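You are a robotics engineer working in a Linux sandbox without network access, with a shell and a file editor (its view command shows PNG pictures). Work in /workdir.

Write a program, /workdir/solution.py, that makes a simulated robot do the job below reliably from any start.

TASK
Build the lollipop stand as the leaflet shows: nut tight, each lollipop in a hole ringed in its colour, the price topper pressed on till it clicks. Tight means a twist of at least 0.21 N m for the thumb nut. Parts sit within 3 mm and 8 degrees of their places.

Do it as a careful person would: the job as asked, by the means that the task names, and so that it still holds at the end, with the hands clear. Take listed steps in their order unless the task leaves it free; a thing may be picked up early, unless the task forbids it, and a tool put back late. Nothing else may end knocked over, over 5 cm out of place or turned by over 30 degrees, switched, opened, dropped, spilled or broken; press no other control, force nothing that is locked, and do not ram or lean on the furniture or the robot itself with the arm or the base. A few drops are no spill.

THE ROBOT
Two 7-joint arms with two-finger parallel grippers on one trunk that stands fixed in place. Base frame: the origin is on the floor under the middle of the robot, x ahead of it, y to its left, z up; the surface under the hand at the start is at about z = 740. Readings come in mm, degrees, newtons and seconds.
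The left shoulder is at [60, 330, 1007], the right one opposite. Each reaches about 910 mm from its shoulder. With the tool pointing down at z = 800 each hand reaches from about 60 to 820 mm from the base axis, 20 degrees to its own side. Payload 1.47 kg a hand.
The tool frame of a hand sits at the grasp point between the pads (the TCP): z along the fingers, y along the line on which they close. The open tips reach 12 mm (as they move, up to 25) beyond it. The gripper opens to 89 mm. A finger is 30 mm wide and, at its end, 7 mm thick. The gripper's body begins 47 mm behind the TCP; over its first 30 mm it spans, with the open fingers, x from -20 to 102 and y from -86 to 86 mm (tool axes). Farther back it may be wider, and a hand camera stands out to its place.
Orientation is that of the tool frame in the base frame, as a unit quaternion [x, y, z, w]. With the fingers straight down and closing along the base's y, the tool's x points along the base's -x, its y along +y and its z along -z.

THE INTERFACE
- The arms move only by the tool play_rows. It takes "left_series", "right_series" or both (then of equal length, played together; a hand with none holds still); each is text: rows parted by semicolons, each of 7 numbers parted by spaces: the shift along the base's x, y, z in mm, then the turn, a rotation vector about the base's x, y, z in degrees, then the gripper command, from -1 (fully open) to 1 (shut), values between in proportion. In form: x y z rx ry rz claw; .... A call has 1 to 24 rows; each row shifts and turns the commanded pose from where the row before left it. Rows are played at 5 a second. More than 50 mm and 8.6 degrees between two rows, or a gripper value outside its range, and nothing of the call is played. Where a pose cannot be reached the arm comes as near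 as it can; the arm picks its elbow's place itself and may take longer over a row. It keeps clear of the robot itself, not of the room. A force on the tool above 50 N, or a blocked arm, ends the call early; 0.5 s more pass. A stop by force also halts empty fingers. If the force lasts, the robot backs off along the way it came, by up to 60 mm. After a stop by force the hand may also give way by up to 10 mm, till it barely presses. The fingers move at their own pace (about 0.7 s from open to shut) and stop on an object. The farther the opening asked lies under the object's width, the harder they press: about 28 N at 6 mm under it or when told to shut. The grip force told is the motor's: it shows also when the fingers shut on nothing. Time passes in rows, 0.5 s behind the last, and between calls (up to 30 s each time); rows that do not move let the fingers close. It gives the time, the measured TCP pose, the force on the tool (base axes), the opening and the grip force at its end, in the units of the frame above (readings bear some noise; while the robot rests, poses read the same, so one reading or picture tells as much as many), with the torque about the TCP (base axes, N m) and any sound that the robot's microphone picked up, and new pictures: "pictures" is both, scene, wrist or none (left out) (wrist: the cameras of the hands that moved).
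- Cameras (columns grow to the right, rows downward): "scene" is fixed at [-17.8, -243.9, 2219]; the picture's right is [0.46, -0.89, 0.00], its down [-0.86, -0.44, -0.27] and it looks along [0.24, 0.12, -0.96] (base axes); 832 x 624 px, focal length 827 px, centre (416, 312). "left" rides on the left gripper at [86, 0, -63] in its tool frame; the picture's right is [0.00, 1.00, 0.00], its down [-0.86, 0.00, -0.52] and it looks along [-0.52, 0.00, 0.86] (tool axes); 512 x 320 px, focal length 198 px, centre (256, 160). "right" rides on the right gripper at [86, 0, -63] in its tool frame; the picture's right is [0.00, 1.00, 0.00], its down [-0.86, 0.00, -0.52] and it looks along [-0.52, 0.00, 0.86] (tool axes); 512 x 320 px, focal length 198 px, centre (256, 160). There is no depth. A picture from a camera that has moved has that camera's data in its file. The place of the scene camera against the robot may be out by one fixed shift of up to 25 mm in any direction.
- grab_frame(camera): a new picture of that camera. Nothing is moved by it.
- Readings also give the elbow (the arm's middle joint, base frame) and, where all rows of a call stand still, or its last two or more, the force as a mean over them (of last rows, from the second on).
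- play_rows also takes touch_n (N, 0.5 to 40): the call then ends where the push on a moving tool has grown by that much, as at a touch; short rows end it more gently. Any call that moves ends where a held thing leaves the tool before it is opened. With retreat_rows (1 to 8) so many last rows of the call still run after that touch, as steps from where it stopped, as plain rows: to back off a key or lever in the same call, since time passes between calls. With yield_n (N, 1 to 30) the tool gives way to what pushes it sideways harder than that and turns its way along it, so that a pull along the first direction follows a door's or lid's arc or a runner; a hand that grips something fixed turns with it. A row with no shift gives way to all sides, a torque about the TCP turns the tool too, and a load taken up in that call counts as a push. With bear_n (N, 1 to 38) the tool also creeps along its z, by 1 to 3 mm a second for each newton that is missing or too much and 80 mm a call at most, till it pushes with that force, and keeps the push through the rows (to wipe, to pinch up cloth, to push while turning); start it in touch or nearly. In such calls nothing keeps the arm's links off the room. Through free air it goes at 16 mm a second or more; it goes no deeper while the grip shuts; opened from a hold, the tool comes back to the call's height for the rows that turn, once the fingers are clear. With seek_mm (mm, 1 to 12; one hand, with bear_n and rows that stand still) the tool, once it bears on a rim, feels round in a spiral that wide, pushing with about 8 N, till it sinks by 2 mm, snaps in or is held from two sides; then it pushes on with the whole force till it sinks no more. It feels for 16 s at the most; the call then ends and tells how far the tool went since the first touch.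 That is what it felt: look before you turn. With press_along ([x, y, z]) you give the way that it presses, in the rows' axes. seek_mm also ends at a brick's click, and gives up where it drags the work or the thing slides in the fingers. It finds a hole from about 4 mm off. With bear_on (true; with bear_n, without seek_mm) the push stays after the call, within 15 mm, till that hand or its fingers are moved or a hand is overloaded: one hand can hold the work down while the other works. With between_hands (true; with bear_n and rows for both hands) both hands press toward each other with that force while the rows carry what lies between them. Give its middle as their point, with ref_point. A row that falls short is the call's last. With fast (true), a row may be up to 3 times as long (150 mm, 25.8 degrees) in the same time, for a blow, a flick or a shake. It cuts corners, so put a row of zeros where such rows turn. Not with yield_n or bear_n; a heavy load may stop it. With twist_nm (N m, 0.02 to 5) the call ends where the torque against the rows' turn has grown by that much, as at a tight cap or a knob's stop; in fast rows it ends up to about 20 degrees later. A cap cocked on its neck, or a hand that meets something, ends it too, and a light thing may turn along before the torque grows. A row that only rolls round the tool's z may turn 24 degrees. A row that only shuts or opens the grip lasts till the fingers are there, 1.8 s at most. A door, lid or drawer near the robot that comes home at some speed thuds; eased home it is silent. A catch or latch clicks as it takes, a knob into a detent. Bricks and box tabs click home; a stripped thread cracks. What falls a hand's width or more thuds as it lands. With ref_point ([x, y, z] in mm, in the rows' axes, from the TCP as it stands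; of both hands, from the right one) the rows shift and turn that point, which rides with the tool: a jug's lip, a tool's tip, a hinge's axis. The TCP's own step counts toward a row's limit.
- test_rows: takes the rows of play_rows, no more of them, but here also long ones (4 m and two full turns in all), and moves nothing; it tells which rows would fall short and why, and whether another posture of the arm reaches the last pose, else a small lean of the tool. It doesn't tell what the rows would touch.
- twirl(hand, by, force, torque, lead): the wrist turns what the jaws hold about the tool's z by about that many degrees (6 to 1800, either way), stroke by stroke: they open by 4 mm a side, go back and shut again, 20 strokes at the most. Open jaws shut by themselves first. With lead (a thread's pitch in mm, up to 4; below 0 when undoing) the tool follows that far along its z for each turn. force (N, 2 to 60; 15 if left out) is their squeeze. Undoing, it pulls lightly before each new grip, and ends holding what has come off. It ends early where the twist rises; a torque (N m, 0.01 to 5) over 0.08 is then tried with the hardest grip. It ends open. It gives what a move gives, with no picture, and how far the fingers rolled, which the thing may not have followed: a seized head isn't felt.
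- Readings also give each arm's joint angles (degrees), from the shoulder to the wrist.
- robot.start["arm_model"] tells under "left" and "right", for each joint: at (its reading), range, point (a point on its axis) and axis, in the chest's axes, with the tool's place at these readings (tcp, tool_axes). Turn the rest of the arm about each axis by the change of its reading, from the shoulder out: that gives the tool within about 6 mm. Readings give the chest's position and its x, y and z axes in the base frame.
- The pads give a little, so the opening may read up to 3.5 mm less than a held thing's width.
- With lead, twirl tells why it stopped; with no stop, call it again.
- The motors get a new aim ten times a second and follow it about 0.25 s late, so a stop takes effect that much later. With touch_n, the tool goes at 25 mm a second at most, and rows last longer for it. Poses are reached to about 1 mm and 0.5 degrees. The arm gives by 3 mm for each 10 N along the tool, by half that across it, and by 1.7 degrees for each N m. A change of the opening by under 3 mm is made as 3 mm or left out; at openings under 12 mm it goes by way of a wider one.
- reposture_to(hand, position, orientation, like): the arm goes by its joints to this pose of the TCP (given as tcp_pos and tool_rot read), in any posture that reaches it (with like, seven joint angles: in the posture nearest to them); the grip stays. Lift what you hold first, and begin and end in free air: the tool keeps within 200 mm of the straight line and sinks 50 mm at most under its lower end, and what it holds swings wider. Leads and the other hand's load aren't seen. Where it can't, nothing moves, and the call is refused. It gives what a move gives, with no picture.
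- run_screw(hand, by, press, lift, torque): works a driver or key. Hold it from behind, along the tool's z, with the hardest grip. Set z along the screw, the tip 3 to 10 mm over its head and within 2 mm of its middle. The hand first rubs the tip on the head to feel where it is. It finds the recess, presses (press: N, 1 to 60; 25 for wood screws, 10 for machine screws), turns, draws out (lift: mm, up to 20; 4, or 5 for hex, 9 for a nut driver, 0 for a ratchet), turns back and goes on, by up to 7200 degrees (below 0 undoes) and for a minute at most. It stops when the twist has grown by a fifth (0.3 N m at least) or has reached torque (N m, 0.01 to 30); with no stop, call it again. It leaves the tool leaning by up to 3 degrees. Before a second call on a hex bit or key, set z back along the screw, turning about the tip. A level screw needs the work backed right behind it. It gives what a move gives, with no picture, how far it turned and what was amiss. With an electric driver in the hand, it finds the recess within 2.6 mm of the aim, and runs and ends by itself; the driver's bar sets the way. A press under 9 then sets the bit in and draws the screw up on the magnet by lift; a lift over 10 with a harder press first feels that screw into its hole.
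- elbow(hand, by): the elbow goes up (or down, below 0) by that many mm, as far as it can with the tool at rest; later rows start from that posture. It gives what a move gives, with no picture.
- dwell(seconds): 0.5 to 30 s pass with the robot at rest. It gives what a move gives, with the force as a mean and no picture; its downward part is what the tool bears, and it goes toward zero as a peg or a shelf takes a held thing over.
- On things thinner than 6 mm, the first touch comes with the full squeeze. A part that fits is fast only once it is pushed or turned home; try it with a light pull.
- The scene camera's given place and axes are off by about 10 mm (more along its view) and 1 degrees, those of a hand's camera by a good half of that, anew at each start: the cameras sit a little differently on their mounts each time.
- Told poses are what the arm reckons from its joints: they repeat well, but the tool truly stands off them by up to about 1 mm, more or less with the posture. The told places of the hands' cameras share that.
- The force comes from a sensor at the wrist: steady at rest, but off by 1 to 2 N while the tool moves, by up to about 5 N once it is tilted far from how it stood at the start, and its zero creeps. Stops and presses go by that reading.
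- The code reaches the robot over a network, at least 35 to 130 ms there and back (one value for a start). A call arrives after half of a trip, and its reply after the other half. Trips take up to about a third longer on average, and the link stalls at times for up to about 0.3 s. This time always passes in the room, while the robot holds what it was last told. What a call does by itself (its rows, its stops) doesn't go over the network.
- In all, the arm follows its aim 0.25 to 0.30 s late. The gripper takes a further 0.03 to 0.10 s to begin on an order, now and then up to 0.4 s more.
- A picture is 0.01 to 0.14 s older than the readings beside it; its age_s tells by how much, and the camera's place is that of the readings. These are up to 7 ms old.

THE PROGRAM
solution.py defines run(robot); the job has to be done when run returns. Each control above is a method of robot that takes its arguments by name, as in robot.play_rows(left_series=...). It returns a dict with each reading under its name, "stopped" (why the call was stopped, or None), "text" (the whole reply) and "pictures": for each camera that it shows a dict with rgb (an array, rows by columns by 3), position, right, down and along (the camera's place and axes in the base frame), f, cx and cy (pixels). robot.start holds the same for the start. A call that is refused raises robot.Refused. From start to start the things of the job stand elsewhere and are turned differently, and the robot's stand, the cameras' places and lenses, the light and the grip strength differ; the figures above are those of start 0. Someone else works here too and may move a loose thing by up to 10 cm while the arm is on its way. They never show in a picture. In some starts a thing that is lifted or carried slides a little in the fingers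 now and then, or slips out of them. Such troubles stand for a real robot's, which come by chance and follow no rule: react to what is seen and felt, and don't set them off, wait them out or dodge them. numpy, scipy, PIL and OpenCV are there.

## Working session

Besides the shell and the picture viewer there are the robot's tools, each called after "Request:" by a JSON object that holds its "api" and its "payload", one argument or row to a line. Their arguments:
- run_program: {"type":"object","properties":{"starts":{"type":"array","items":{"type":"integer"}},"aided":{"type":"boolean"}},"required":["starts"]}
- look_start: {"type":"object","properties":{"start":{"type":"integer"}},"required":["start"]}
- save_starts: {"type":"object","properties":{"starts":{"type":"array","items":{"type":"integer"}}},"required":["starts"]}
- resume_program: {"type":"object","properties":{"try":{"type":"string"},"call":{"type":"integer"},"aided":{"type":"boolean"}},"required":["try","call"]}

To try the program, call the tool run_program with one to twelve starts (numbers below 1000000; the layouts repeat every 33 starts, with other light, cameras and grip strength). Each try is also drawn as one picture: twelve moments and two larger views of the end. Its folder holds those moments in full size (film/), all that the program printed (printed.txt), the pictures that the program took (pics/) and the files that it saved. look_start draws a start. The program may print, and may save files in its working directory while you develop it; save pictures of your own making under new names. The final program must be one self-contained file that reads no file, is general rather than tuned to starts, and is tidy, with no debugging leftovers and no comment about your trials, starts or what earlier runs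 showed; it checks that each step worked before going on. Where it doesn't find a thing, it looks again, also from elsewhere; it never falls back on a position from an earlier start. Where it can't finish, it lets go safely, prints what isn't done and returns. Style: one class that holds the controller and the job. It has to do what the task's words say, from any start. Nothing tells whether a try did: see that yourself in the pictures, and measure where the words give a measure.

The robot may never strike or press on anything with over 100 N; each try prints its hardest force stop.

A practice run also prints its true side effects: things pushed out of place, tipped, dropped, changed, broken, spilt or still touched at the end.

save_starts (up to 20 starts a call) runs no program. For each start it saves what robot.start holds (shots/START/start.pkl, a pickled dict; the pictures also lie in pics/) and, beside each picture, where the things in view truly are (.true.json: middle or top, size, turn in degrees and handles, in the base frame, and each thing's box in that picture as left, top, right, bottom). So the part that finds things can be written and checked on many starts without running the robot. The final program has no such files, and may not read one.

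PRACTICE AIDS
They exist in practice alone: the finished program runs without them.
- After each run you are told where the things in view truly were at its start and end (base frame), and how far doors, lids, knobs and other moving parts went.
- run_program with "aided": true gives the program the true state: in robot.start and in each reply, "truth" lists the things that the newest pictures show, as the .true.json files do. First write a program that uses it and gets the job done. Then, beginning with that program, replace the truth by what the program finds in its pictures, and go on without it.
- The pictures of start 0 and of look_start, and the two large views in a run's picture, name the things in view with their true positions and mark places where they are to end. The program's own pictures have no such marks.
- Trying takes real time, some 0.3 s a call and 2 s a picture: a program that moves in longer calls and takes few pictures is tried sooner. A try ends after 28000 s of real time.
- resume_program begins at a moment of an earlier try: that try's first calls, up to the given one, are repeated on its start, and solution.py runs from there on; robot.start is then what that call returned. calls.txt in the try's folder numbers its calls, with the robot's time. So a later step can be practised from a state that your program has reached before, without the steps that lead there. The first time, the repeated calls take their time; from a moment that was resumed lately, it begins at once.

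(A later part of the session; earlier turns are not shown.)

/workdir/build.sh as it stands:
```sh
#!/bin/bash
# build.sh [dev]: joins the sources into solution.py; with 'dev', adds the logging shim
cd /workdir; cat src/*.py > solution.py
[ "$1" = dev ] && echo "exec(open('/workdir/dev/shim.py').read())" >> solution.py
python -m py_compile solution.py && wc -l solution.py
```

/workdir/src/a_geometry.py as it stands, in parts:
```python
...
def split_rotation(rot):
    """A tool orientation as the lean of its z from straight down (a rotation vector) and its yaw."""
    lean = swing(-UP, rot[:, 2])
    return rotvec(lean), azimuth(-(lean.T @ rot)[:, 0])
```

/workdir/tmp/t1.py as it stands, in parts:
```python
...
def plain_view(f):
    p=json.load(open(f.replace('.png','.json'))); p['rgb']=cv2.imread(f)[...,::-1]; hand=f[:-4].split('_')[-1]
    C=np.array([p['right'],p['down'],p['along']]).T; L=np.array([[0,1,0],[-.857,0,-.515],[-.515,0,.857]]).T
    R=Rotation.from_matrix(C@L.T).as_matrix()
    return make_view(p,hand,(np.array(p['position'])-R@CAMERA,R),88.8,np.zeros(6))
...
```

View /workdir/tmp/a.png

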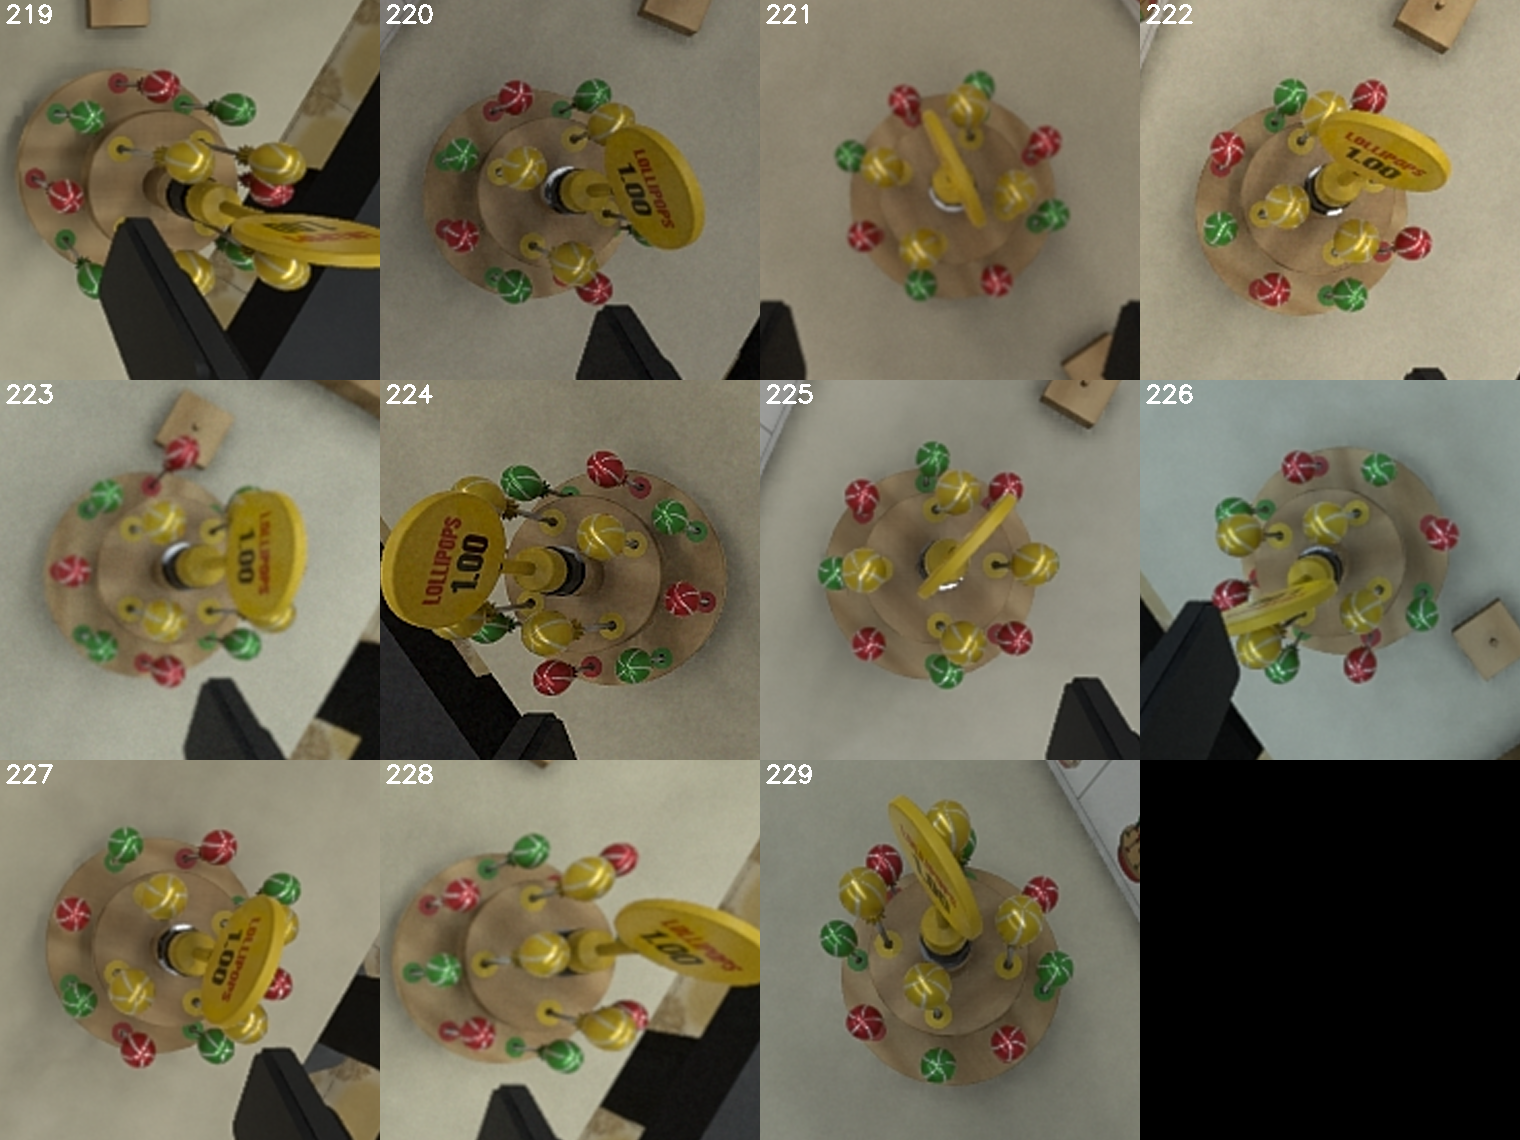

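```bash
cd /workdir && cp -r src bak/src_061 && ./build.sh && python tmp/lint.py && cp solution.py bak/solution_plain_061.py && echo && grep -c "open(\|exec(\|/workdir" solution.py; tail -3 solution.py
```

```text
2366 solution.py
unused method __init__
undefined set()
undefined self set()
max len 135 9
red 7; yellow 8; green 3; wood 11; table 4; ground 3; pale 7; black 4; dark 4; stick 2; white 2; 
0

def run(robot):
    StandBuilder(robot).build()
```

Request:
{"api": "run_program", "payload": {
  "starts": [231,232,233,234,235,237,238,239,240,241,242,243]
}}

```text
start 231: the program ran to its end; ended at 1397 s after 731 calls; force stops 0; side effects: none; picture: runs/062_start231/film.png
truly, at the start (base frame, mm): stand foot middle [470.0, -52.0, 828.0], turned 165.0 degrees; large tier middle [512.0, 197.0, 761.0], turned -73.0 degrees; small tier middle [522.0, 471.0, 759.0], turned 68.0 degrees; spacer middle [688.0, 376.0, 751.0], turned 69.0 degrees; spacer middle [437.0, 363.0, 751.0], turned -77.0 degrees; collar middle [356.0, 278.0, 744.0], turned 1.0 degrees; red lollipop middle [489.0, -458.0, 748.0], turned -156.0 degrees; red lollipop middle [361.0, -241.0, 748.0], turned 159.0 degrees; red lollipop middle [599.0, -170.0, 748.0], turned -14.0 degrees; red lollipop middle [735.0, -308.0, 748.0], turned -131.0 degrees; green lollipop middle [461.0, -234.0, 748.0], turned -168.0 degrees; green lollipop middle [537.0, -255.0, 748.0], turned -101.0 degrees; green lollipop middle [317.0, -412.0, 751.0], turned 23.0 degrees; green lollipop middle [623.0, 4.0, 748.0], turned 178.0 degrees; yellow lollipop middle [325.0, -32.0, 748.0], turned -126.0 degrees; yellow lollipop middle [583.0, -423.0, 748.0], turned -104.0 degrees
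truly, at the end (base frame, mm): stand foot middle [470.0, -52.0, 828.0], turned 165.0 degrees; large tier middle [470.0, -52.0, 799.0], turned -104.0 degrees; small tier middle [470.0, -52.0, 861.0], turned 76.0 degrees; collar middle [470.0, -52.0, 884.0], turned 1.0 degrees; red lollipop middle [395.0, -32.0, 829.0], turned -85.0 degrees; red lollipop middle [489.0, 23.0, 829.0], turned 167.0 degrees; red lollipop middle [546.0, -71.0, 829.0], turned 74.0 degrees; red lollipop middle [452.0, -126.0, 829.0], turned -14.0 degrees; green lollipop middle [430.0, 15.0, 829.0], turned -137.0 degrees; green lollipop middle [537.0, -11.0, 829.0], turned 122.0 degrees; green lollipop middle [405.0, -91.0, 829.0], turned -59.0 degrees; green lollipop middle [510.0, -118.0, 829.0], turned 8.0 degrees; yellow lollipop middle [432.0, -71.0, 893.0], turned -143.0 degrees; yellow lollipop middle [494.0, -86.0, 893.0], turned -47.0 degrees; yellow lollipop middle [450.0, -14.0, 893.0], turned -44.0 degrees; yellow lollipop middle [505.0, -27.0, 893.0], turned 19.0 degrees
The stand is built.

start 232: the program ran to its end; ended at 1437 s after 760 calls; force stops 0; side effects: none; picture: runs/062_start232/film.png
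truly, at the start (base frame, mm): stand foot middle [470.0, 50.0, 828.0], turned -90.0 degrees; large tier middle [445.0, 305.0, 761.0], turned -91.0 degrees; small tier middle [411.0, 514.0, 759.0], turned -110.0 degrees; spacer middle [610.0, 329.0, 751.0], turned -5.0 degrees; spacer middle [610.0, 67.0, 751.0], turned -63.0 degrees; collar middle [539.0, 441.0, 744.0], turned 34.0 degrees; red lollipop middle [294.0, -199.0, 748.0], turned -110.0 degrees; red lollipop middle [629.0, -197.0, 748.0], turned 101.0 degrees; red lollipop middle [391.0, -223.0, 748.0], turned -125.0 degrees; red lollipop middle [583.0, -103.0, 748.0], turned -51.0 degrees; green lollipop middle [303.0, -252.0, 748.0], turned 108.0 degrees; green lollipop middle [455.0, -100.0, 748.0], turned -157.0 degrees; green lollipop middle [428.0, -388.0, 769.0], turned -17.0 degrees; green lollipop middle [334.0, -140.0, 748.0], turned -111.0 degrees; yellow lollipop middle [599.0, -460.0, 748.0], turned -46.0 degrees; yellow lollipop middle [615.0, -272.0, 748.0], turned 69.0 degrees
truly, at the end (base frame, mm): stand foot middle [470.0, 50.0, 828.0], turned -90.0 degrees; large tier middle [470.0, 50.0, 799.0], turned -91.0 degrees; small tier middle [470.0, 50.0, 861.0], turned -88.0 degrees; collar middle [470.0, 50.0, 884.0], turned 32.0 degrees; red lollipop middle [393.0, 51.0, 829.0], turned -107.0 degrees; red lollipop middle [468.0, -33.0, 829.0], turned -3.0 degrees; red lollipop middle [546.0, 49.0, 829.0], turned 89.0 degrees; red lollipop middle [471.0, 128.0, 829.0], turned 180.0 degrees; green lollipop middle [415.0, -3.0, 829.0], turned -46.0 degrees; green lollipop middle [416.0, 105.0, 829.0], turned -136.0 degrees; green lollipop middle [526.0, 105.0, 829.0], turned -4.0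 degrees; green lollipop middle [523.0, -5.0, 829.0], turned 44.0 degrees; yellow lollipop middle [501.0, 24.0, 893.0], turned -30.0 degrees; yellow lollipop middle [441.0, 81.0, 893.0], turned -30.0 degrees; yellow lollipop middle [498.0, 82.0, 893.0], turned 29.0 degrees; yellow lollipop middle [442.0, 21.0, 893.0], turned -52.0 degrees
Setback: the red has slipped out of the left hand.
Setback: the yellow has slipped out of the right hand.
The stand is built.

start 233: the program ran to its end; ended at 1432 s after 760 calls; force stops 0; side effects: none; picture: runs/062_start233/film.png
truly, at the start (base frame, mm): stand foot middle [579.0, 56.0, 828.0], turned 82.0 degrees; large tier middle [460.0, 265.0, 761.0], turned -105.0 degrees; small tier middle [404.0, 490.0, 759.0], turned 167.0 degrees; spacer middle [614.0, 250.0, 751.0], turned -72.0 degrees; spacer middle [665.0, 358.0, 751.0], turned -113.0 degrees; collar middle [373.0, -1.0, 744.0], turned 86.0 degrees; red lollipop middle [547.0, -50.0, 748.0], turned -58.0 degrees; red lollipop middle [460.0, -419.0, 748.0], turned 68.0 degrees; red lollipop middle [435.0, -257.0, 748.0], turned 105.0 degrees; red lollipop middle [634.0, -176.0, 748.0], turned -100.0 degrees; green lollipop middle [550.0, -245.0, 748.0], turned 119.0 degrees; green lollipop middle [692.0, -133.0, 748.0], turned -179.0 degrees; green lollipop middle [350.0, -259.0, 748.0], turned -121.0 degrees; green lollipop middle [717.0, -353.0, 748.0], turned 117.0 degrees; yellow lollipop middle [646.0, -421.0, 748.0], turned 141.0 degrees; yellow lollipop middle [435.0, -80.0, 748.0], turned 163.0 degrees
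truly, at the end (base frame, mm): large tier middle [580.0, 56.0, 799.0], turned -98.0 degrees; small tier middle [579.0, 56.0, 861.0], turned 172.0 degrees; collar middle [579.0, 56.0, 884.0], turned 86.0 degrees; red lollipop middle [571.0, -21.0, 829.0], turned -20.0 degrees; red lollipop middle [497.0, 66.0, 829.0], turned -106.0 degrees; red lollipop middle [661.0, 42.0, 829.0], turned 75.0 degrees; red lollipop middle [590.0, 132.0, 829.0], turned 163.0 degrees; green lollipop middle [644.0, 101.0, 829.0], turned 123.0 degrees; green lollipop middle [517.0, 5.0, 829.0], turned -47.0 degrees; green lollipop middle [532.0, 117.0, 829.0], turned -149.0 degrees; green lollipop middle [625.0, -8.0, 829.0], turned 28.0 degrees; yellow lollipop middle [556.0, 93.0, 893.0], turned -17.0 degrees; yellow lollipop middle [544.0, 33.0, 893.0], turned 37.0 degrees; yellow lollipop middle [609.0, 82.0, 893.0], turned 71.0 degrees; yellow lollipop middle [606.0, 25.0, 893.0], turned -36.0 degrees; thumb nut middle [579.0, 56.0, 896.0], turned -128.0 degrees
The stand is built.

start 234: the program ran to its end; ended at 1379 s after 731 calls; force stops 0; side effects: none; picture: runs/062_start234/film.png
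truly, at the start (base frame, mm): stand foot middle [597.0, -23.0, 828.0], turned 89.0 degrees; large tier middle [618.0, 186.0, 761.0], turned -83.0 degrees; small tier middle [431.0, 391.0, 759.0], turned 176.0 degrees; spacer middle [879.0, 308.0, 751.0], turned -37.0 degrees; spacer middle [666.0, 442.0, 751.0], turned -44.0 degrees; collar middle [397.0, -40.0, 744.0], turned 13.0 degrees; red lollipop middle [492.0, -227.0, 748.0], turned 12.0 degrees; red lollipop middle [776.0, -330.0, 748.0], turned 148.0 degrees; red lollipop middle [636.0, -481.0, 748.0], turned 34.0 degrees; red lollipop middle [409.0, -339.0, 768.0], turned -156.0 degrees; green lollipop middle [720.0, -273.0, 748.0], turned -69.0 degrees; green lollipop middle [481.0, -309.0, 748.0], turned -95.0 degrees; green lollipop middle [366.0, -489.0, 748.0], turned 168.0 degrees; green lollipop middle [553.0, -157.0, 748.0], turned 88.0 degrees; yellow lollipop middle [471.0, -507.0, 748.0], turned -121.0 degrees; yellow lollipop middle [724.0, -232.0, 748.0], turned -100.0 degrees
truly, at the end (base frame, mm): large tier middle [597.0, -23.0, 799.0], turned -91.0 degrees; small tier middle [597.0, -23.0, 861.0], turned 180.0 degrees; collar middle [597.0, -22.0, 884.0], turned 12.0 degrees; red lollipop middle [597.0, -100.0, 829.0], turned -1.0 degrees; red lollipop middle [674.0, -23.0, 829.0], turned 78.0 degrees; red lollipop middle [594.0, 57.0, 829.0], turned 164.0 degrees; red lollipop middle [520.0, -21.0, 829.0], turned -65.0 degrees; green lollipop middle [542.0, -77.0, 829.0], turned -46.0 degrees; green lollipop middle [651.0, -77.0, 829.0], turned 44.0 degrees; green lollipop middle [651.0, 31.0, 829.0], turned 139.0 degrees; green lollipop middle [538.0, 32.0, 829.0], turned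 -148.0 degrees; yellow lollipop middle [626.0, 5.0, 893.0], turned 156.0 degrees; yellow lollipop middle [623.0, -53.0, 893.0], turned 103.0 degrees; yellow lollipop middle [565.0, 6.0, 893.0], turned 153.0 degrees; yellow lollipop middle [565.0, -51.0, 893.0], turned 83.0 degrees; thumb nut middle [597.0, -23.0, 896.0], turned -135.0 degrees
Setback: the fingers did not close on the spacer.
The stand is built.

start 235: the program ran to its end; ended at 1436 s after 1449 calls; force stops 0; side effects: none; picture: runs/062_start235/film.png
truly, at the start (base frame, mm): stand foot middle [509.0, -61.0, 828.0], turned 180.0 degrees; large tier middle [629.0, 220.0, 761.0], turned 11.0 degrees; small tier middle [427.0, 266.0, 759.0], turned -106.0 degrees; spacer middle [594.0, 374.0, 751.0], turned -12.0 degrees; spacer middle [819.0, 317.0, 751.0], turned 117.0 degrees; collar middle [438.0, 47.0, 744.0], turned -5.0 degrees; red lollipop middle [698.0, -263.0, 748.0], turned -168.0 degrees; red lollipop middle [314.0, -377.0, 741.0], turned 169.0 degrees; red lollipop middle [701.0, -454.0, 748.0], turned 127.0 degrees; red lollipop middle [759.0, -404.0, 748.0], turned 35.0 degrees; green lollipop middle [498.0, -501.0, 748.0], turned 103.0 degrees; green lollipop middle [369.0, -220.0, 748.0], turned 129.0 degrees; green lollipop middle [405.0, -455.0, 748.0], turned -91.0 degrees; green lollipop middle [340.0, -415.0, 747.0], turned 135.0 degrees; yellow lollipop middle [498.0, -230.0, 748.0], turned 28.0 degrees; yellow lollipop middle [476.0, -302.0, 748.0], turned -107.0 degrees
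truly, at the end (base frame, mm): stand foot middle [509.0, -61.0, 828.0], turned 180.0 degrees; large tier middle [509.0, -60.0, 799.0], turned -1.0 degrees; small tier middle [509.0, -61.0, 861.0], turned -91.0 degrees; collar middle [509.0, -60.0, 884.0], turned -5.0 degrees; red lollipop middle [587.0, -62.0, 829.0], turned 79.0 degrees; red lollipop middle [432.0, -59.0, 829.0], turned 93.0 degrees; red lollipop middle [509.0, 17.0, 829.0], turned 163.0 degrees; red lollipop middle [507.0, -137.0, 829.0], turned 4.0 degrees; green lollipop middle [564.0, -8.0, 829.0], turned 132.0 degrees; green lollipop middle [456.0, -5.0, 829.0], turned -65.0 degrees; green lollipop middle [563.0, -117.0, 829.0], turned 50.0 degrees; green lollipop middle [453.0, -116.0, 829.0], turned -55.0 degrees; yellow lollipop middle [477.0, -31.0, 893.0], turned 105.0 degrees; yellow lollipop middle [476.0, -302.0, 748.0], turned -107.0 degrees; yellow lollipop middle [673.0, -324.0, 748.0], turned 108.0 degrees; yellow lollipop middle [615.0, -459.0, 748.0], turned -92.0 degrees
Setback: the green has slipped out of the right hand.
Setback: the right hand is stuck low over the table.
Setback: the right hand is stuck low over the table.
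Setback: the right hand is stuck low over the table.
Setback: the right hand is stuck low over the table.
Setback: the right hand is stuck low over the table.
Setback: the right hand is stuck low over the table.
Setback: the right hand is stuck low over the table.
Setback: the right hand is stuck low over the table.
Stopping: the right hand is stuck low over the table.
Stopping: the right hand is stuck low over the table.
Not done: stand 3 yellow lollipop(s); press the topper on.

start 237: the program ran to its end; ended at 1624 s after 795 calls; force stops 0; side effects: none; picture: runs/062_start237/film.png
truly, at the start (base frame, mm): stand foot middle [610.0, -72.0, 828.0], turned 66.0 degrees; large tier middle [583.0, 175.0, 761.0], turned -114.0 degrees; small tier middle [365.0, 100.0, 759.0], turned -114.0 degrees; spacer middle [376.0, 214.0, 751.0], turned -77.0 degrees; spacer middle [642.0, 333.0, 751.0], turned 108.0 degrees; collar middle [386.0, -144.0, 744.0], turned 89.0 degrees; red lollipop middle [325.0, -433.0, 748.0], turned -28.0 degrees; red lollipop middle [554.0, -209.0, 755.0], turned -171.0 degrees; red lollipop middle [641.0, -217.0, 748.0], turned -167.0 degrees; red lollipop middle [729.0, -526.0, 748.0], turned -102.0 degrees; green lollipop middle [496.0, -361.0, 748.0], turned -121.0 degrees; green lollipop middle [365.0, -544.0, 748.0], turned -124.0 degrees; green lollipop middle [437.0, -227.0, 748.0], turned -124.0 degrees; green lollipop middle [381.0, -333.0, 748.0], turned -57.0 degrees; yellow lollipop middle [468.0, -549.0, 748.0], turned -31.0 degrees; yellow lollipop middle [622.0, -345.0, 748.0], turned 105.0 degrees
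truly, at the end (base frame, mm): large tier middle [578.0, 14.0, 799.0], turned -114.0 degrees; small tier middle [579.0, 13.0, 861.0], turned -116.0 degrees; collar middle [579.0, 14.0, 884.0], turned 90.0 degrees; red lollipop middle [509.0, 45.0, 829.0], turned -116.0 degrees; red lollipop middle [648.0, -19.0, 829.0], turned 54.0 degrees; red lollipop middle [610.0, 84.0, 829.0], turned 93.0 degrees; red lollipop middle [546.0, -56.0, 829.0], turned -31.0 degrees; green lollipop middle [506.0, -13.0, 829.0], turned -55.0 degrees; green lollipop middle [650.0, 41.0, 829.0], turned 105.0 degrees; green lollipop middle [551.0, 85.0, 829.0], turned -164.0 degrees; green lollipop middle [605.0, -58.0, 829.0], turned 15.0 degrees; yellow lollipop middle [561.0, 54.0, 893.0], turned 76.0 degrees; yellow lollipop middle [539.0, 2.0, 893.0], turned -31.0 degrees; yellow lollipop middle [595.0, -23.0, 893.0], turned -34.0 degrees; yellow lollipop middle [617.0, 30.0, 893.0], turned 21.0 degrees; thumb nut middle [578.0, 13.0, 896.0], turned 154.0 degrees
Setback: the spacer has slipped out of the left hand.
Setback: the red has slipped out of the right hand.
The stand is built.

start 238: the program ran to its end; ended at 1514 s after 791 calls; force stops 0; side effects: none; picture: runs/062_start238/film.png
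truly, at the start (base frame, mm): stand foot middle [495.0, 8.0, 828.0], turned 56.0 degrees; large tier middle [770.0, 426.0, 761.0], turned 39.0 degrees; small tier middle [351.0, 261.0, 759.0], turned 79.0 degrees; spacer middle [498.0, 277.0, 751.0], turned -151.0 degrees; spacer middle [337.0, 496.0, 751.0], turned 107.0 degrees; collar middle [360.0, 98.0, 744.0], turned -15.0 degrees; red lollipop middle [294.0, -238.0, 748.0], turned -117.0 degrees; red lollipop middle [535.0, -246.0, 748.0], turned 162.0 degrees; red lollipop middle [536.0, -276.0, 748.0], turned 145.0 degrees; red lollipop middle [697.0, -322.0, 748.0], turned -51.0 degrees; green lollipop middle [309.0, -485.0, 748.0], turned -27.0 degrees; green lollipop middle [317.0, -2.0, 748.0], turned 149.0 degrees; green lollipop middle [433.0, -270.0, 748.0], turned -61.0 degrees; green lollipop middle [338.0, -61.0, 748.0], turned 18.0 degrees; yellow lollipop middle [300.0, -414.0, 748.0], turned -70.0 degrees; yellow lollipop middle [284.0, -325.0, 748.0], turned -14.0 degrees
truly, at the end (base frame, mm): stand foot middle [495.0, 8.0, 828.0], turned 56.0 degrees; large tier middle [495.0, 8.0, 799.0], turned 55.0 degrees; small tier middle [495.0, 8.0, 861.0], turned 55.0 degrees; collar middle [495.0, 8.0, 884.0], turned -15.0 degrees; red lollipop middle [450.0, -55.0, 829.0], turned -25.0 degrees; red lollipop middle [559.0, -35.0, 829.0], turned 55.0 degrees; red lollipop middle [427.0, 51.0, 829.0], turned 79.0 degrees; red lollipop middle [539.0, 71.0, 829.0], turned 148.0 degrees; green lollipop middle [419.0, -5.0, 829.0], turned 47.0 degrees; green lollipop middle [574.0, 21.0, 829.0], turned 106.0 degrees; green lollipop middle [478.0, 89.0, 829.0], turned -142.0 degrees; green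 lollipop middle [508.0, -68.0, 829.0], turned 14.0 degrees; yellow lollipop middle [535.0, 18.0, 893.0], turned 1.0 degrees; yellow lollipop middle [505.0, -30.0, 893.0], turned 31.0 degrees; yellow lollipop middle [484.0, 51.0, 893.0], turned 62.0 degrees; yellow lollipop middle [453.0, 3.0, 893.0], turned 30.0 degrees
Setback: the fingers met something on their way to the red.
The stand is built.

start 239: the program ran to its end; ended at 1411 s after 745 calls; force stops 0; side effects: none; picture: runs/062_start239/film.png
truly, at the start (base frame, mm): stand foot middle [421.0, 141.0, 828.0], turned 26.0 degrees; large tier middle [423.0, 432.0, 761.0], turned -155.0 degrees; small tier middle [451.0, 690.0, 759.0], turned 34.0 degrees; spacer middle [731.0, 603.0, 751.0], turned 77.0 degrees; spacer middle [662.0, 510.0, 751.0], turned 85.0 degrees; collar middle [583.0, 134.0, 744.0], turned -59.0 degrees; red lollipop middle [448.0, -98.0, 748.0], turned -97.0 degrees; red lollipop middle [652.0, -149.0, 748.0], turned -165.0 degrees; red lollipop middle [648.0, -74.0, 748.0], turned 99.0 degrees; red lollipop middle [586.0, -288.0, 748.0], turned 144.0 degrees; green lollipop middle [440.0, -304.0, 748.0], turned 106.0 degrees; green lollipop middle [358.0, -296.0, 748.0], turned -133.0 degrees; green lollipop middle [603.0, 59.0, 748.0], turned -81.0 degrees; green lollipop middle [632.0, -205.0, 762.0], turned 86.0 degrees; yellow lollipop middle [261.0, -107.0, 748.0], turned -161.0 degrees; yellow lollipop middle [599.0, -13.0, 748.0], turned 173.0 degrees
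truly, at the end (base frame, mm): stand foot middle [421.0, 141.0, 828.0], turned 26.0 degrees; large tier middle [421.0, 142.0, 799.0], turned -155.0 degrees; small tier middle [421.0, 142.0, 861.0], turned 25.0 degrees; spacer middle [421.0, 141.0, 831.0], turned 47.0 degrees; collar middle [421.0, 142.0, 884.0], turned -59.0 degrees; red lollipop middle [391.0, 212.0, 829.0], turned -148.0 degrees; red lollipop middle [454.0, 70.0, 829.0], turned 21.0 degrees; red lollipop middle [350.0, 108.0, 829.0], turned -64.0 degrees; red lollipop middle [491.0, 177.0, 829.0], turned 112.0 degrees; green lollipop middle [392.0, 70.0, 829.0], turned -11.0 degrees; green lollipop middle [447.0, 214.0, 829.0], turned 170.0 degrees; green lollipop middle [493.0, 115.0, 829.0], turned 74.0 degrees; green lollipop middle [349.0, 168.0, 829.0], turned -112.0 degrees; yellow lollipop middle [433.0, 184.0, 893.0], turned 47.0 degrees; yellow lollipop middle [381.0, 153.0, 893.0], turned 145.0 degrees; yellow lollipop middle [409.0, 105.0, 893.0], turned -45.0 degrees
Setback: the fingers met something on their way to the yellow.
The stand is built.

start 240: the program ran to its end; ended at 1257 s after 691 calls; force stops 0; side effects: none; picture: runs/062_start240/film.png
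truly, at the start (base frame, mm): stand foot middle [540.0, 204.0, 828.0], turned 156.0 degrees; large tier middle [500.0, 444.0, 761.0], turned -78.0 degrees; small tier middle [312.0, 571.0, 759.0], turned 178.0 degrees; spacer middle [678.0, 531.0, 751.0], turned -110.0 degrees; spacer middle [301.0, 700.0, 751.0], turned -158.0 degrees; collar middle [408.0, 295.0, 744.0], turned -67.0 degrees; red lollipop middle [350.0, 150.0, 748.0], turned 174.0 degrees; red lollipop middle [275.0, -73.0, 748.0], turned -127.0 degrees; red lollipop middle [324.0, -83.0, 748.0], turned 157.0 degrees; red lollipop middle [333.0, -3.0, 748.0], turned 61.0 degrees; green lollipop middle [550.0, -274.0, 748.0], turned 113.0 degrees; green lollipop middle [576.0, -314.0, 748.0], turned -97.0 degrees; green lollipop middle [646.0, -96.0, 748.0], turned -121.0 degrees; green lollipop middle [697.0, -71.0, 748.0], turned -131.0 degrees; yellow lollipop middle [297.0, 186.0, 748.0], turned 4.0 degrees; yellow lollipop middle [284.0, -278.0, 748.0], turned -172.0 degrees
truly, at the end (base frame, mm): stand foot middle [541.0, 204.0, 828.0], turned 156.0 degrees; large tier middle [540.0, 204.0, 799.0], turned -113.0 degrees; small tier middle [541.0, 204.0, 861.0], turned 157.0 degrees; spacer middle [541.0, 204.0, 831.0], turned -155.0 degrees; collar middle [540.0, 203.0, 884.0], turned -67.0 degrees; red lollipop middle [509.0, 133.0, 829.0], turned -32.0 degrees; red lollipop middle [567.0, 276.0, 829.0], turned 153.0 degrees; red lollipop middle [470.0, 236.0, 829.0], turned -123.0 degrees; red lollipop middle [613.0, 174.0, 829.0], turned 75.0 degrees; green lollipop middle [510.0, 278.0, 829.0], turned -169.0 degrees; green lollipop middle [570.0, 133.0, 829.0], turned 13.0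 degrees; green lollipop middle [469.0, 176.0, 829.0], turned -59.0 degrees; green lollipop middle [612.0, 232.0, 829.0], turned 119.0 degrees; yellow lollipop middle [501.0, 184.0, 893.0], turned 172.0 degrees; yellow lollipop middle [523.0, 239.0, 893.0], turned 151.0 degrees; yellow lollipop middle [556.0, 161.0, 893.0], turned 146.0 degrees
Setback: the fingers did not close on the spacer.
The stand is built.

start 241: the program ran to its end; ended at 1695 s after 816 calls; force stops 0; side effects: none; picture: runs/062_start241/film.png
truly, at the start (base frame, mm): stand foot middle [470.0, 150.0, 828.0], turned -90.0 degrees; large tier middle [451.0, 374.0, 761.0], turned 85.0 degrees; small tier middle [408.0, 631.0, 759.0], turned -37.0 degrees; spacer middle [594.0, 286.0, 751.0], turned 63.0 degrees; spacer middle [643.0, 455.0, 751.0], turned -37.0 degrees; collar middle [346.0, 142.0, 744.0], turned -11.0 degrees; red lollipop middle [240.0, 40.0, 748.0], turned -14.0 degrees; red lollipop middle [621.0, 10.0, 748.0], turned -135.0 degrees; red lollipop middle [699.0, -250.0, 748.0], turned -46.0 degrees; red lollipop middle [402.0, -304.0, 748.0], turned 65.0 degrees; green lollipop middle [497.0, -361.0, 748.0], turned 76.0 degrees; green lollipop middle [424.0, -146.0, 748.0], turned 92.0 degrees; green lollipop middle [466.0, 18.0, 748.0], turned 9.0 degrees; green lollipop middle [571.0, -364.0, 748.0], turned -152.0 degrees; yellow lollipop middle [362.0, 61.0, 748.0], turned 53.0 degrees; yellow lollipop middle [730.0, -320.0, 748.0], turned -136.0 degrees
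truly, at the end (base frame, mm): stand foot middle [470.0, 150.0, 828.0], turned -90.0 degrees; large tier middle [470.0, 150.0, 799.0], turned 90.0 degrees; small tier middle [470.0, 150.0, 861.0], turned -1.0 degrees; collar middle [470.0, 150.0, 884.0], turned -30.0 degrees; red lollipop middle [547.0, 151.0, 829.0], turned 90.0 degrees; red lollipop middle [470.0, 227.0, 829.0], turned -178.0 degrees; red lollipop middle [470.0, 73.0, 829.0], turned 1.0 degrees; red lollipop middle [393.0, 150.0, 829.0], turned -104.0 degrees; green lollipop middle [416.0, 95.0, 829.0], turned -61.0 degrees; green lollipop middle [417.0, 205.0, 829.0], turned -139.0 degrees; green lollipop middle [525.0, 94.0, 829.0], turned 13.0 degrees; green lollipop middle [525.0, 204.0, 829.0], turned 135.0 degrees; yellow lollipop middle [496.0, 180.0, 893.0], turned 16.0 degrees; yellow lollipop middle [442.0, 183.0, 893.0], turned -30.0 degrees; yellow lollipop middle [500.0, 115.0, 893.0], turned 36.0 degrees; yellow lollipop middle [441.0, 123.0, 893.0], turned -25.0 degrees
Setback: the spacer has slipped out of the left hand.
Setback: the green has slipped out of the left hand.
Setback: the yellow has slipped out of the left hand.
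The stand is built.

start 242: the program ran to its end; ended at 1450 s after 759 calls; force stops 0; side effects: none; picture: runs/062_start242/film.png
truly, at the start (base frame, mm): stand foot middle [434.0, 199.0, 828.0], turned -138.0 degrees; large tier middle [498.0, 527.0, 761.0], turned 24.0 degrees; small tier middle [271.0, 452.0, 759.0], turned 68.0 degrees; spacer middle [555.0, 702.0, 751.0], turned -98.0 degrees; spacer middle [570.0, 327.0, 751.0], turned 79.0 degrees; collar middle [606.0, 140.0, 744.0], turned -176.0 degrees; red lollipop middle [576.0, -329.0, 748.0], turned -163.0 degrees; red lollipop middle [685.0, -159.0, 748.0], turned -129.0 degrees; red lollipop middle [565.0, -272.0, 748.0], turned 134.0 degrees; red lollipop middle [396.0, -291.0, 748.0], turned -100.0 degrees; green lollipop middle [333.0, -298.0, 748.0], turned -123.0 degrees; green lollipop middle [401.0, 85.0, 748.0], turned -82.0 degrees; green lollipop middle [435.0, -307.0, 748.0], turned -68.0 degrees; green lollipop middle [507.0, -281.0, 748.0], turned -49.0 degrees; yellow lollipop middle [564.0, 64.0, 748.0], turned 13.0 degrees; yellow lollipop middle [628.0, -270.0, 748.0], turned -75.0 degrees
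truly, at the end (base frame, mm): stand foot middle [434.0, 199.0, 828.0], turned -139.0 degrees; large tier middle [434.0, 199.0, 799.0], turned 41.0 degrees; small tier middle [434.0, 200.0, 861.0], turned 41.0 degrees; collar middle [434.0, 200.0, 884.0], turned -176.0 degrees; red lollipop middle [492.0, 249.0, 829.0], turned 132.0 degrees; red lollipop middle [483.0, 141.0, 829.0], turned 40.0 degrees; red lollipop middle [382.0, 259.0, 829.0], turned 127.0 degrees; red lollipop middle [375.0, 149.0, 829.0], turned -44.0 degrees; green lollipop middle [439.0, 276.0, 829.0], turned 167.0 degrees; green lollipop middle [357.0, 204.0, 829.0], turned -109.0 degrees; green lollipop middle [427.0, 122.0, 829.0], turned 7.0 degrees; green lollipop middle [510.0, 191.0, 829.0], turned 90.0 degrees; yellow lollipop middle [392.0, 203.0, 893.0], turned 154.0 degrees; yellow lollipop middle [440.0, 243.0, 893.0], turned 105.0 degrees; yellow lollipop middle [428.0, 161.0, 893.0], turned 45.0 degrees; yellow lollipop middle [477.0, 199.0, 893.0], turned -14.0 degrees
Setback: the fingers did not close on the nut.
The stand is built.

start 243: the program ran to its end; ended at 1405 s after 723 calls; force stops 0; side effects: none; picture: runs/062_start243/film.png
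truly, at the start (base frame, mm): stand foot middle [569.0, 62.0, 828.0], turned -76.0 degrees; large tier middle [574.0, 278.0, 761.0], turned 88.0 degrees; small tier middle [767.0, 401.0, 759.0], turned -133.0 degrees; spacer middle [644.0, 469.0, 751.0], turned -43.0 degrees; spacer middle [674.0, 548.0, 751.0], turned -91.0 degrees; collar middle [362.0, 70.0, 744.0], turned -150.0 degrees; red lollipop middle [556.0, -446.0, 750.0], turned -11.0 degrees; red lollipop middle [405.0, -68.0, 748.0], turned 166.0 degrees; red lollipop middle [405.0, -150.0, 748.0], turned -19.0 degrees; red lollipop middle [613.0, -192.0, 748.0], turned 73.0 degrees; green lollipop middle [415.0, -481.0, 748.0], turned 171.0 degrees; green lollipop middle [593.0, -34.0, 754.0], turned 1.0 degrees; green lollipop middle [511.0, -83.0, 748.0], turned -174.0 degrees; green lollipop middle [643.0, -252.0, 748.0], turned -109.0 degrees; yellow lollipop middle [675.0, -138.0, 748.0], turned 25.0 degrees; yellow lollipop middle [590.0, -116.0, 748.0], turned 134.0 degrees
truly, at the end (base frame, mm): large tier middle [569.0, 62.0, 799.0], turned 105.0 degrees; small tier middle [569.0, 62.0, 861.0], turned -167.0 degrees; collar middle [569.0, 63.0, 884.0], turned -150.0 degrees; red lollipop middle [590.0, -12.0, 829.0], turned 0.0 degrees; red lollipop middle [548.0, 136.0, 829.0], turned -165.0 degrees; red lollipop middle [494.0, 43.0, 829.0], turned -55.0 degrees; red lollipop middle [648.0, 87.0, 829.0], turned 105.0 degrees; green lollipop middle [604.0, 130.0, 829.0], turned 148.0 degrees; green lollipop middle [530.0, -5.0, 829.0], turned -19.0 degrees; green lollipop middle [637.0, 23.0, 829.0], turned 66.0 degrees; green lollipop middle [500.0, 104.0, 829.0], turned 22.0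 degrees; yellow lollipop middle [590.0, 99.0, 893.0], turned 30.0 degrees; yellow lollipop middle [534.0, 87.0, 893.0], turned 134.0 degrees; yellow lollipop middle [603.0, 43.0, 893.0], turned 20.0 degrees; yellow lollipop middle [546.0, 30.0, 893.0], turned 30.0 degrees; thumb nut middle [569.0, 62.0, 896.0], turned -36.0 degrees
The stand is built.
```

View /workdir/runs/062_start235/film.png

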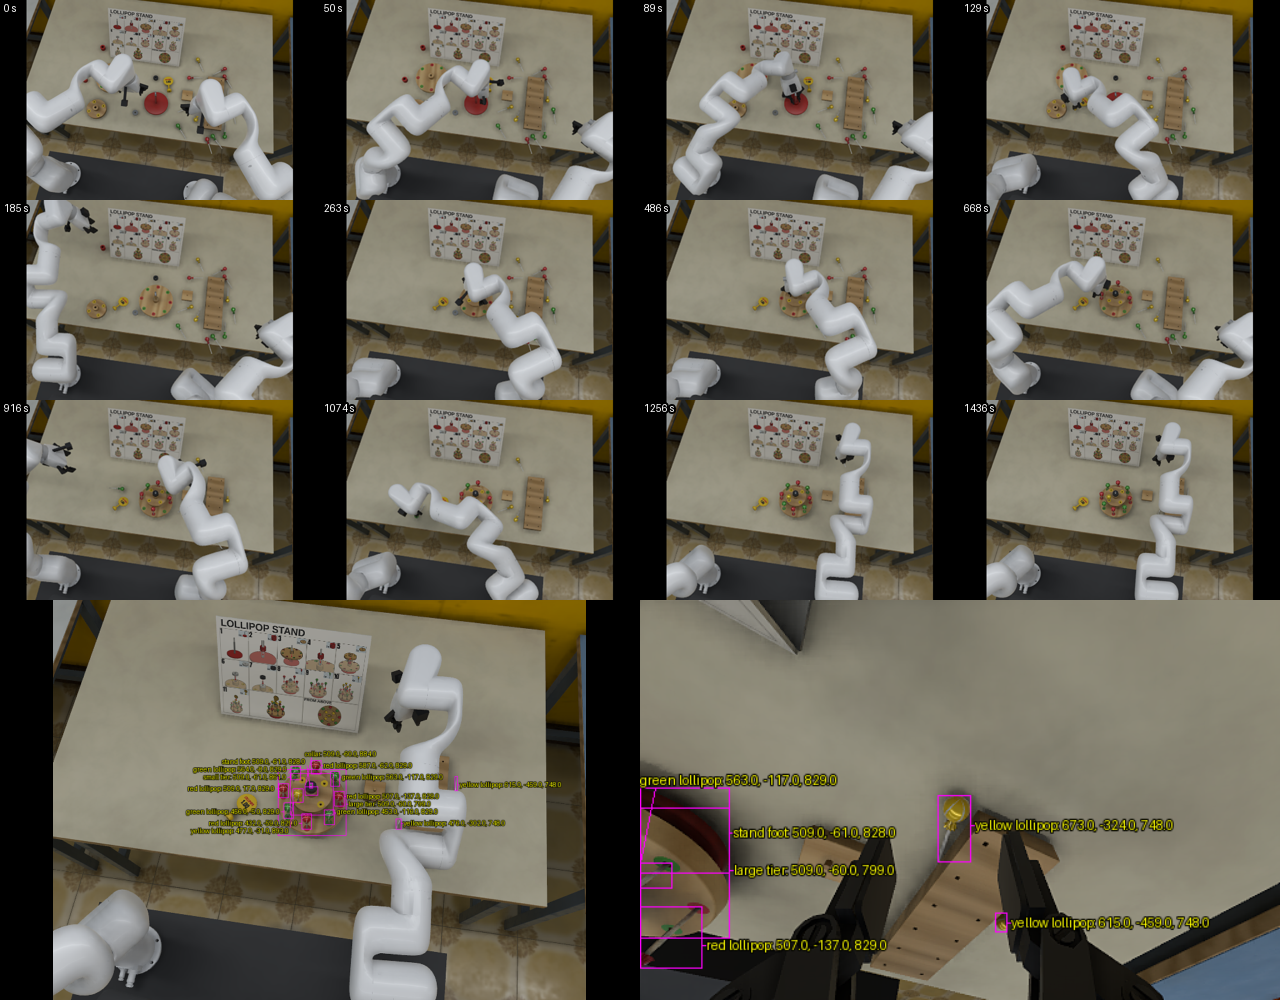

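```bash
cd /workdir; sed -n 560,760p runs/062_start235/calls.txt | awk '{printf "%s:%s%s ", $1,$2,substr($4,1,1)}'; echo; tail -120 runs/062_start235/calls.txt | grep -v test_rows | awk '{printf "%s:%s%s ", $1,$2,substr($4,1,1)}'; python - <<'E'
exec(open('/workdir/tmp/t1.py').read())
import os
fs=sorted(glob.glob('/workdir/runs/062_start235/pics/*_[lr]*.png'),key=lambda f:int(os.path.basename(f).split('_')[0]))[-14:]
print()
for f in fs:
    v=plain_view(f); print(os.path.basename(f), v.tool[0], split_rotation(v.tool[1]))
E
```

```text
560:1107.4t 561:1112.9p 562:1114.2p 563:1115.4p 564:1116.5p 565:1117.7p 566:1118.8p 567:1121.2p 568:1122.5p 569:1124.0p 570:1125.1p 571:1126.4p 572:1127.5p 573:1127.8t 574:1132.0p 575:1135.4p 576:1137.3p 577:1140.1p 578:1144.2p 579:1147.0p 580:1148.9p 581:1156.4t 582:1159.3p 583:1160.2t 584:1160.4t 585:1160.7t 586:1160.9t 587:1161.4t 588:1165.6p 589:1166.8p 590:1168.5p 591:1171.4p 592:1172.7p 593:1173.8p 594:1175.2p 595:1176.2t 596:1176.6t 597:1176.8t 598:1177.1t 599:1177.6t 600:1181.8p 601:1182.1t 602:1186.6p 603:1188.5p 604:1189.5p 605:1191.6p 606:1193.4p 607:1194.5p 608:1196.0p 609:1197.2e 610:1197.4t 611:1201.6p 612:1201.8t 613:1202.2t 614:1206.1p 615:1207.6p 616:1209.1p 617:1210.2p 618:1211.3p 619:1212.4p 620:1215.2p 621:1216.3p 622:1217.8p 623:1219.7t 624:1219.9t 625:1220.6t 626:1220.9t 627:1224.4p 628:1225.5p 629:1226.4p 630:1228.6p 631:1229.9p 632:1231.0p 633:1232.5p 634:1234.4t 635:1234.9t 636:1235.1t 637:1237.4t 638:1237.7t 639:1237.9t 640:1238.1t 641:1238.3t 642:1238.5t 643:1238.8t 644:1239.0t 645:1239.2t 646:1239.4t 647:1239.6t 648:1239.9t 649:1240.1t 650:1240.3t 651:1240.6t 652:1240.8t 653:1241.1t 654:1241.3t 655:1241.5t 656:1241.8t 657:1242.0t 658:1242.2t 659:1242.5t 660:1242.8t 661:1243.0t 662:1243.2t 663:1243.4t 664:1243.7t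 665:1243.9t 666:1244.1t 667:1244.3t 668:1244.6t 669:1244.9t 670:1245.1t 671:1245.3t 672:1245.6t 673:1245.8t 674:1246.0t 675:1246.3t 676:1246.6t 677:1246.8t 678:1247.0t 679:1247.3t 680:1247.6t 681:1247.8t 682:1248.1t 683:1248.3t 684:1248.6t 685:1248.8t 686:1249.8p 687:1251.0p 688:1251.2t 689:1251.4t 690:1251.6t 691:1251.8t 692:1252.0t 693:1252.1t 694:1252.3t 695:1252.5t 696:1252.7t 697:1252.9t 698:1253.1t 699:1253.4t 700:1253.6t 701:1253.8t 702:1254.0t 703:1254.2t 704:1254.6t 705:1254.8t 706:1255.0t 707:1255.3t 708:1255.5t 709:1255.7t 710:1256.0t 711:1256.2t 712:1256.5t 713:1256.6t 714:1256.8t 715:1257.1t 716:1257.3t 717:1257.5t 718:1257.7t 719:1257.9t 720:1258.1t 721:1258.3t 722:1258.6t 723:1258.8t 724:1259.0t 725:1259.2t 726:1259.4t 727:1259.7t 728:1259.9t 729:1260.1t 730:1260.3t 731:1260.6t 732:1260.8t 733:1261.0t 734:1261.2t 735:1261.5t 736:1261.7t 737:1261.9t 738:1262.1t 739:1262.3t 740:1262.5t 741:1262.8t 742:1263.0t 743:1263.2t 744:1263.4t 745:1263.6t 746:1263.8t 747:1264.0t 748:1264.3t 749:1264.5t 750:1264.7t 751:1264.9t 752:1265.1t 753:1265.3t 754:1265.6t 755:1265.8t 756:1266.1t 757:1266.3t 758:1266.5t 759:1266.8t 760:1267.0t 
1354:1410.0p 1355:1410.9p 1446:1432.2p 1447:1433.9p 1448:1435.2p 1449:1436.1p 
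629_left.png [ 469.43  483.11 1010.57] (array([ 25.04, -17.89,   0.  ]), np.float64(-125.09215788888382))
630_right.png [ 565.18  -39.56 1011.05] (array([-26.67, -15.69,   0.  ]), np.float64(119.96723274648083))
630_left.png [ 567.91  562.29 1011.19] (array([-26.64, -15.07,   0.  ]), np.float64(119.90760013023952))
631_right.png [ 565.87 -228.34 1011.16] (array([-26.63, -15.73,   0.  ]), np.float64(120.00896121118807))
631_left.png [ 568.06  373.13 1011.21] (array([-26.59, -15.1 ,   0.  ]), np.float64(119.97350575565387))
632_left.png [ 568.24  182.41 1011.25] (array([-26.58, -15.03,   0.  ]), np.float64(119.91299363126477))
632_right.png [ 565.36 -418.25 1011.25] (array([-26.59, -15.54,   0.  ]), np.float64(120.02455481897108))
640_left.png [ 492.09 -218.89  841.96] (array([0.4 , 0.32, 0.  ]), np.float64(119.0528670608249))
655_right.png [629.82  11.94 954.17] (array([41.59,  0.3 ,  0.  ]), np.float64(90.02594255907262))
655_left.png [632.73  93.65 893.06] (array([-40.46,   0.12,   0.  ]), np.float64(90.059578116914))
667_right.png [476.53 -29.14 987.66] (array([-0.11,  0.36,  0.  ]), np.float64(-165.02247994353806))
668_right.png [508.62 -26.93 974.67] (array([-0.04, -0.03,  0.  ]), np.float64(-165.11546497988365))
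675_right.png [477.42 -30.72 989.25] (array([ 0.97, -1.81,  0.  ]), np.float64(-165.1032839214242))
680_right.png [ 776.12 -287.3   841.26] (array([0.11, 0.04, 0.  ]), np.float64(-148.90407474636538))
```

```bash
cd /workdir && cat > solution.py <<'E'
def run(robot):
    s = robot.start
    for k in ('right_tcp_pos','right_tool_rot','right_joint angles','right_elbow','right_finger_gap','left_joint angles','left_tcp_pos'): print(k, s[k])
    print([l for l in s['text'].split('\n') if not l.startswith(('left','right_','chest'))])
    for rows in ('0 0 0 0 0 0 1','0 0 20 0 0 0 1','0 0 -20 0 0 0 1','-20 0 0 0 0 0 1','20 0 0 0 0 0 1','0 20 0 0 0 0 1','0 -20 0 0 0 0 1','0 0 0 0 0 8 1','0 0 0 0 0 -8 1','0 0 0 0 -8 0 1','-30 0 30 0 0 0 1;-30 0 30 0 0 0 1;-30 0 30 0 0 0 1'):
        print(rows, '->', robot.test_rows(right_series=rows)['text'][:330].replace('\n',' | '))
E
sed -n 75,161p src/a_geometry.py
```

```text
    return frame(axis, EX if abs(axis[0]) < 0.8 else EY).T[:2]


def tool_axes(yaw, lean=0.0):
    """The tool pointing down with its camera looking toward yaw; a lean above 0 lowers the camera."""
    return turn(yaw * UP) @ turn(-lean * EY) @ DOWN


# -------------------------------------------------------------- kinematics

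def arm_from_model(model, chest, chest_axes):
    return SimpleNamespace(
        mishaps=[],
        at=np.radians(model["at"]),
        points=np.array(model["point"]) @ chest_axes + chest,
        axes=unit(np.array(model["axis"]) @ chest_axes),
        tcp=np.array(model["tcp"]) @ chest_axes + chest,
        tool=Rotation.from_matrix((np.array(model["tool_axes"]) @ chest_axes).T).as_matrix())


def forward(arm, joints):
    """Tool places, tool axes, joint points and joint axes for rows of joint angles (radians)."""
    rot, shift = np.tile(np.eye(3), (len(joints), 1, 1)), np.zeros((len(joints), 3))
    points, axes = [], []
    for k, (point, axis) in enumerate(zip(arm.points, arm.axes)):
        points.append(rot @ point + shift)
        axes.append(rot @ axis)
        skew = np.cross(np.eye(3), axis)
        angle = (joints[:, k] - arm.at[k])[:, None, None]
        rot = rot @ (np.eye(3) + np.sin(angle) * skew + (1 - np.cos(angle)) * skew @ skew)
        shift = points[-1] - rot @ point
    return rot @ arm.tcp + shift, rot @ arm.tool, np.stack(points, 1), np.stack(axes, 1)


def nearer(arm, joints, places, rots, free=slice(7)):
    """Moves rows of joint angles (radians) by one least step toward tool poses; gives how far off they were."""
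    place, rot, points, axes = forward(arm, joints)
    error = np.hstack([(places - place) / 300, np.radians(rotvec(rots @ rot.transpose(0, 2, 1)))])
    jac = np.concatenate([np.cross(axes, place[:, None] - points) / 300, axes], 2)[:, free]
    step = np.linalg.solve(jac @ jac.transpose(0, 2, 1) + 2e-3 * np.eye(jac.shape[1]), jac @ error[..., None])[..., 0]
    joints[:, free] += step / np.maximum(1, np.abs(step).max(1) / 0.4)[:, None]
    return norm(error)


def tracked(arm, start, poses):
    """The joint angles (degrees) that an arm goes through as it follows some poses with the least motion."""
    joints, rows = np.radians([start]), []
    for place, rot in poses:
        for _ in range(2):
            nearer(arm, joints, place, rot)
        rows.append(np.degrees(joints[0]))
    return np.array(rows)


def postures(arm, places, rots):
    """Elbow-up joint angles (degrees) for tool poses, and a cost for each.

    The cost is inf out of reach, and raised near the poses at which the arm has had a mishap."""
    places, rots = np.reshape(places, (-1, 3)), np.reshape(rots, (-1, 3, 3))
    sense = np.sign(arm.axes[0, 2])
    bearing = azimuth(places - 200 * rots[:, :, 2] - arm.points[0])
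    roll = wrap(bearing - azimuth(rots[:, :, 0] + np.cross(rots[:, :, 1], -UP)))
    joints = np.tile(vec(0, 15, 0, 105, 0, 60, 0), (len(places), 1))
    joints[:, 0], joints[:, 6] = sense * bearing, sense * roll
    joints = np.radians(joints)
    for _ in range(24):
        error = nearer(arm, joints, places, rots, [0, 1, 3, 4, 5, 6])
        if error.max() < 1e-3:
            break
    joints = wrap(np.degrees(joints))
    elbow, twist, bend, roll = joints[:, 3], np.abs(joints[:, 4]), joints[:, 5], np.abs(joints[:, 6])
    other_arm = arm.points[0, :2] * vec(1, -1)
    apart_by = np.minimum(norm(places[:, :2] - other_arm), norm((places - WRIST * rots[:, :, 2])[:, :2] - other_arm))
    strain = np.stack([(roll - 100) / 25, (50 - elbow) / 25, (elbow - 155) / 15, (30 - bend) / 15,
                       (twist - 75) / 30, (bend - 130) / 20, (290 - apart_by) / 25], 1)
    cost = (np.maximum(strain, 0) ** 2).sum(1)
    for place, rot in arm.mishaps:
        cost += 6 * np.exp(-(norm(places - place) / 30) ** 2 - (norm(rotvec(rots @ rot.T)) / 22) ** 2)
    unfit = (error > 5e-3) | (roll > 135) | (elbow < 22) | (elbow > 174) | (bend < 10) | (twist > 125) | (apart_by < 230)
    return joints, np.where(unfit, np.inf, cost)


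def split_rotation(rot):
    """A tool orientation as the lean of its z from straight down (a rotation vector) and its yaw."""
    lean = swing(-UP, rot[:, 2])
    return rotvec(lean), azimuth(-(lean.T @ rot)[:, 0])
```

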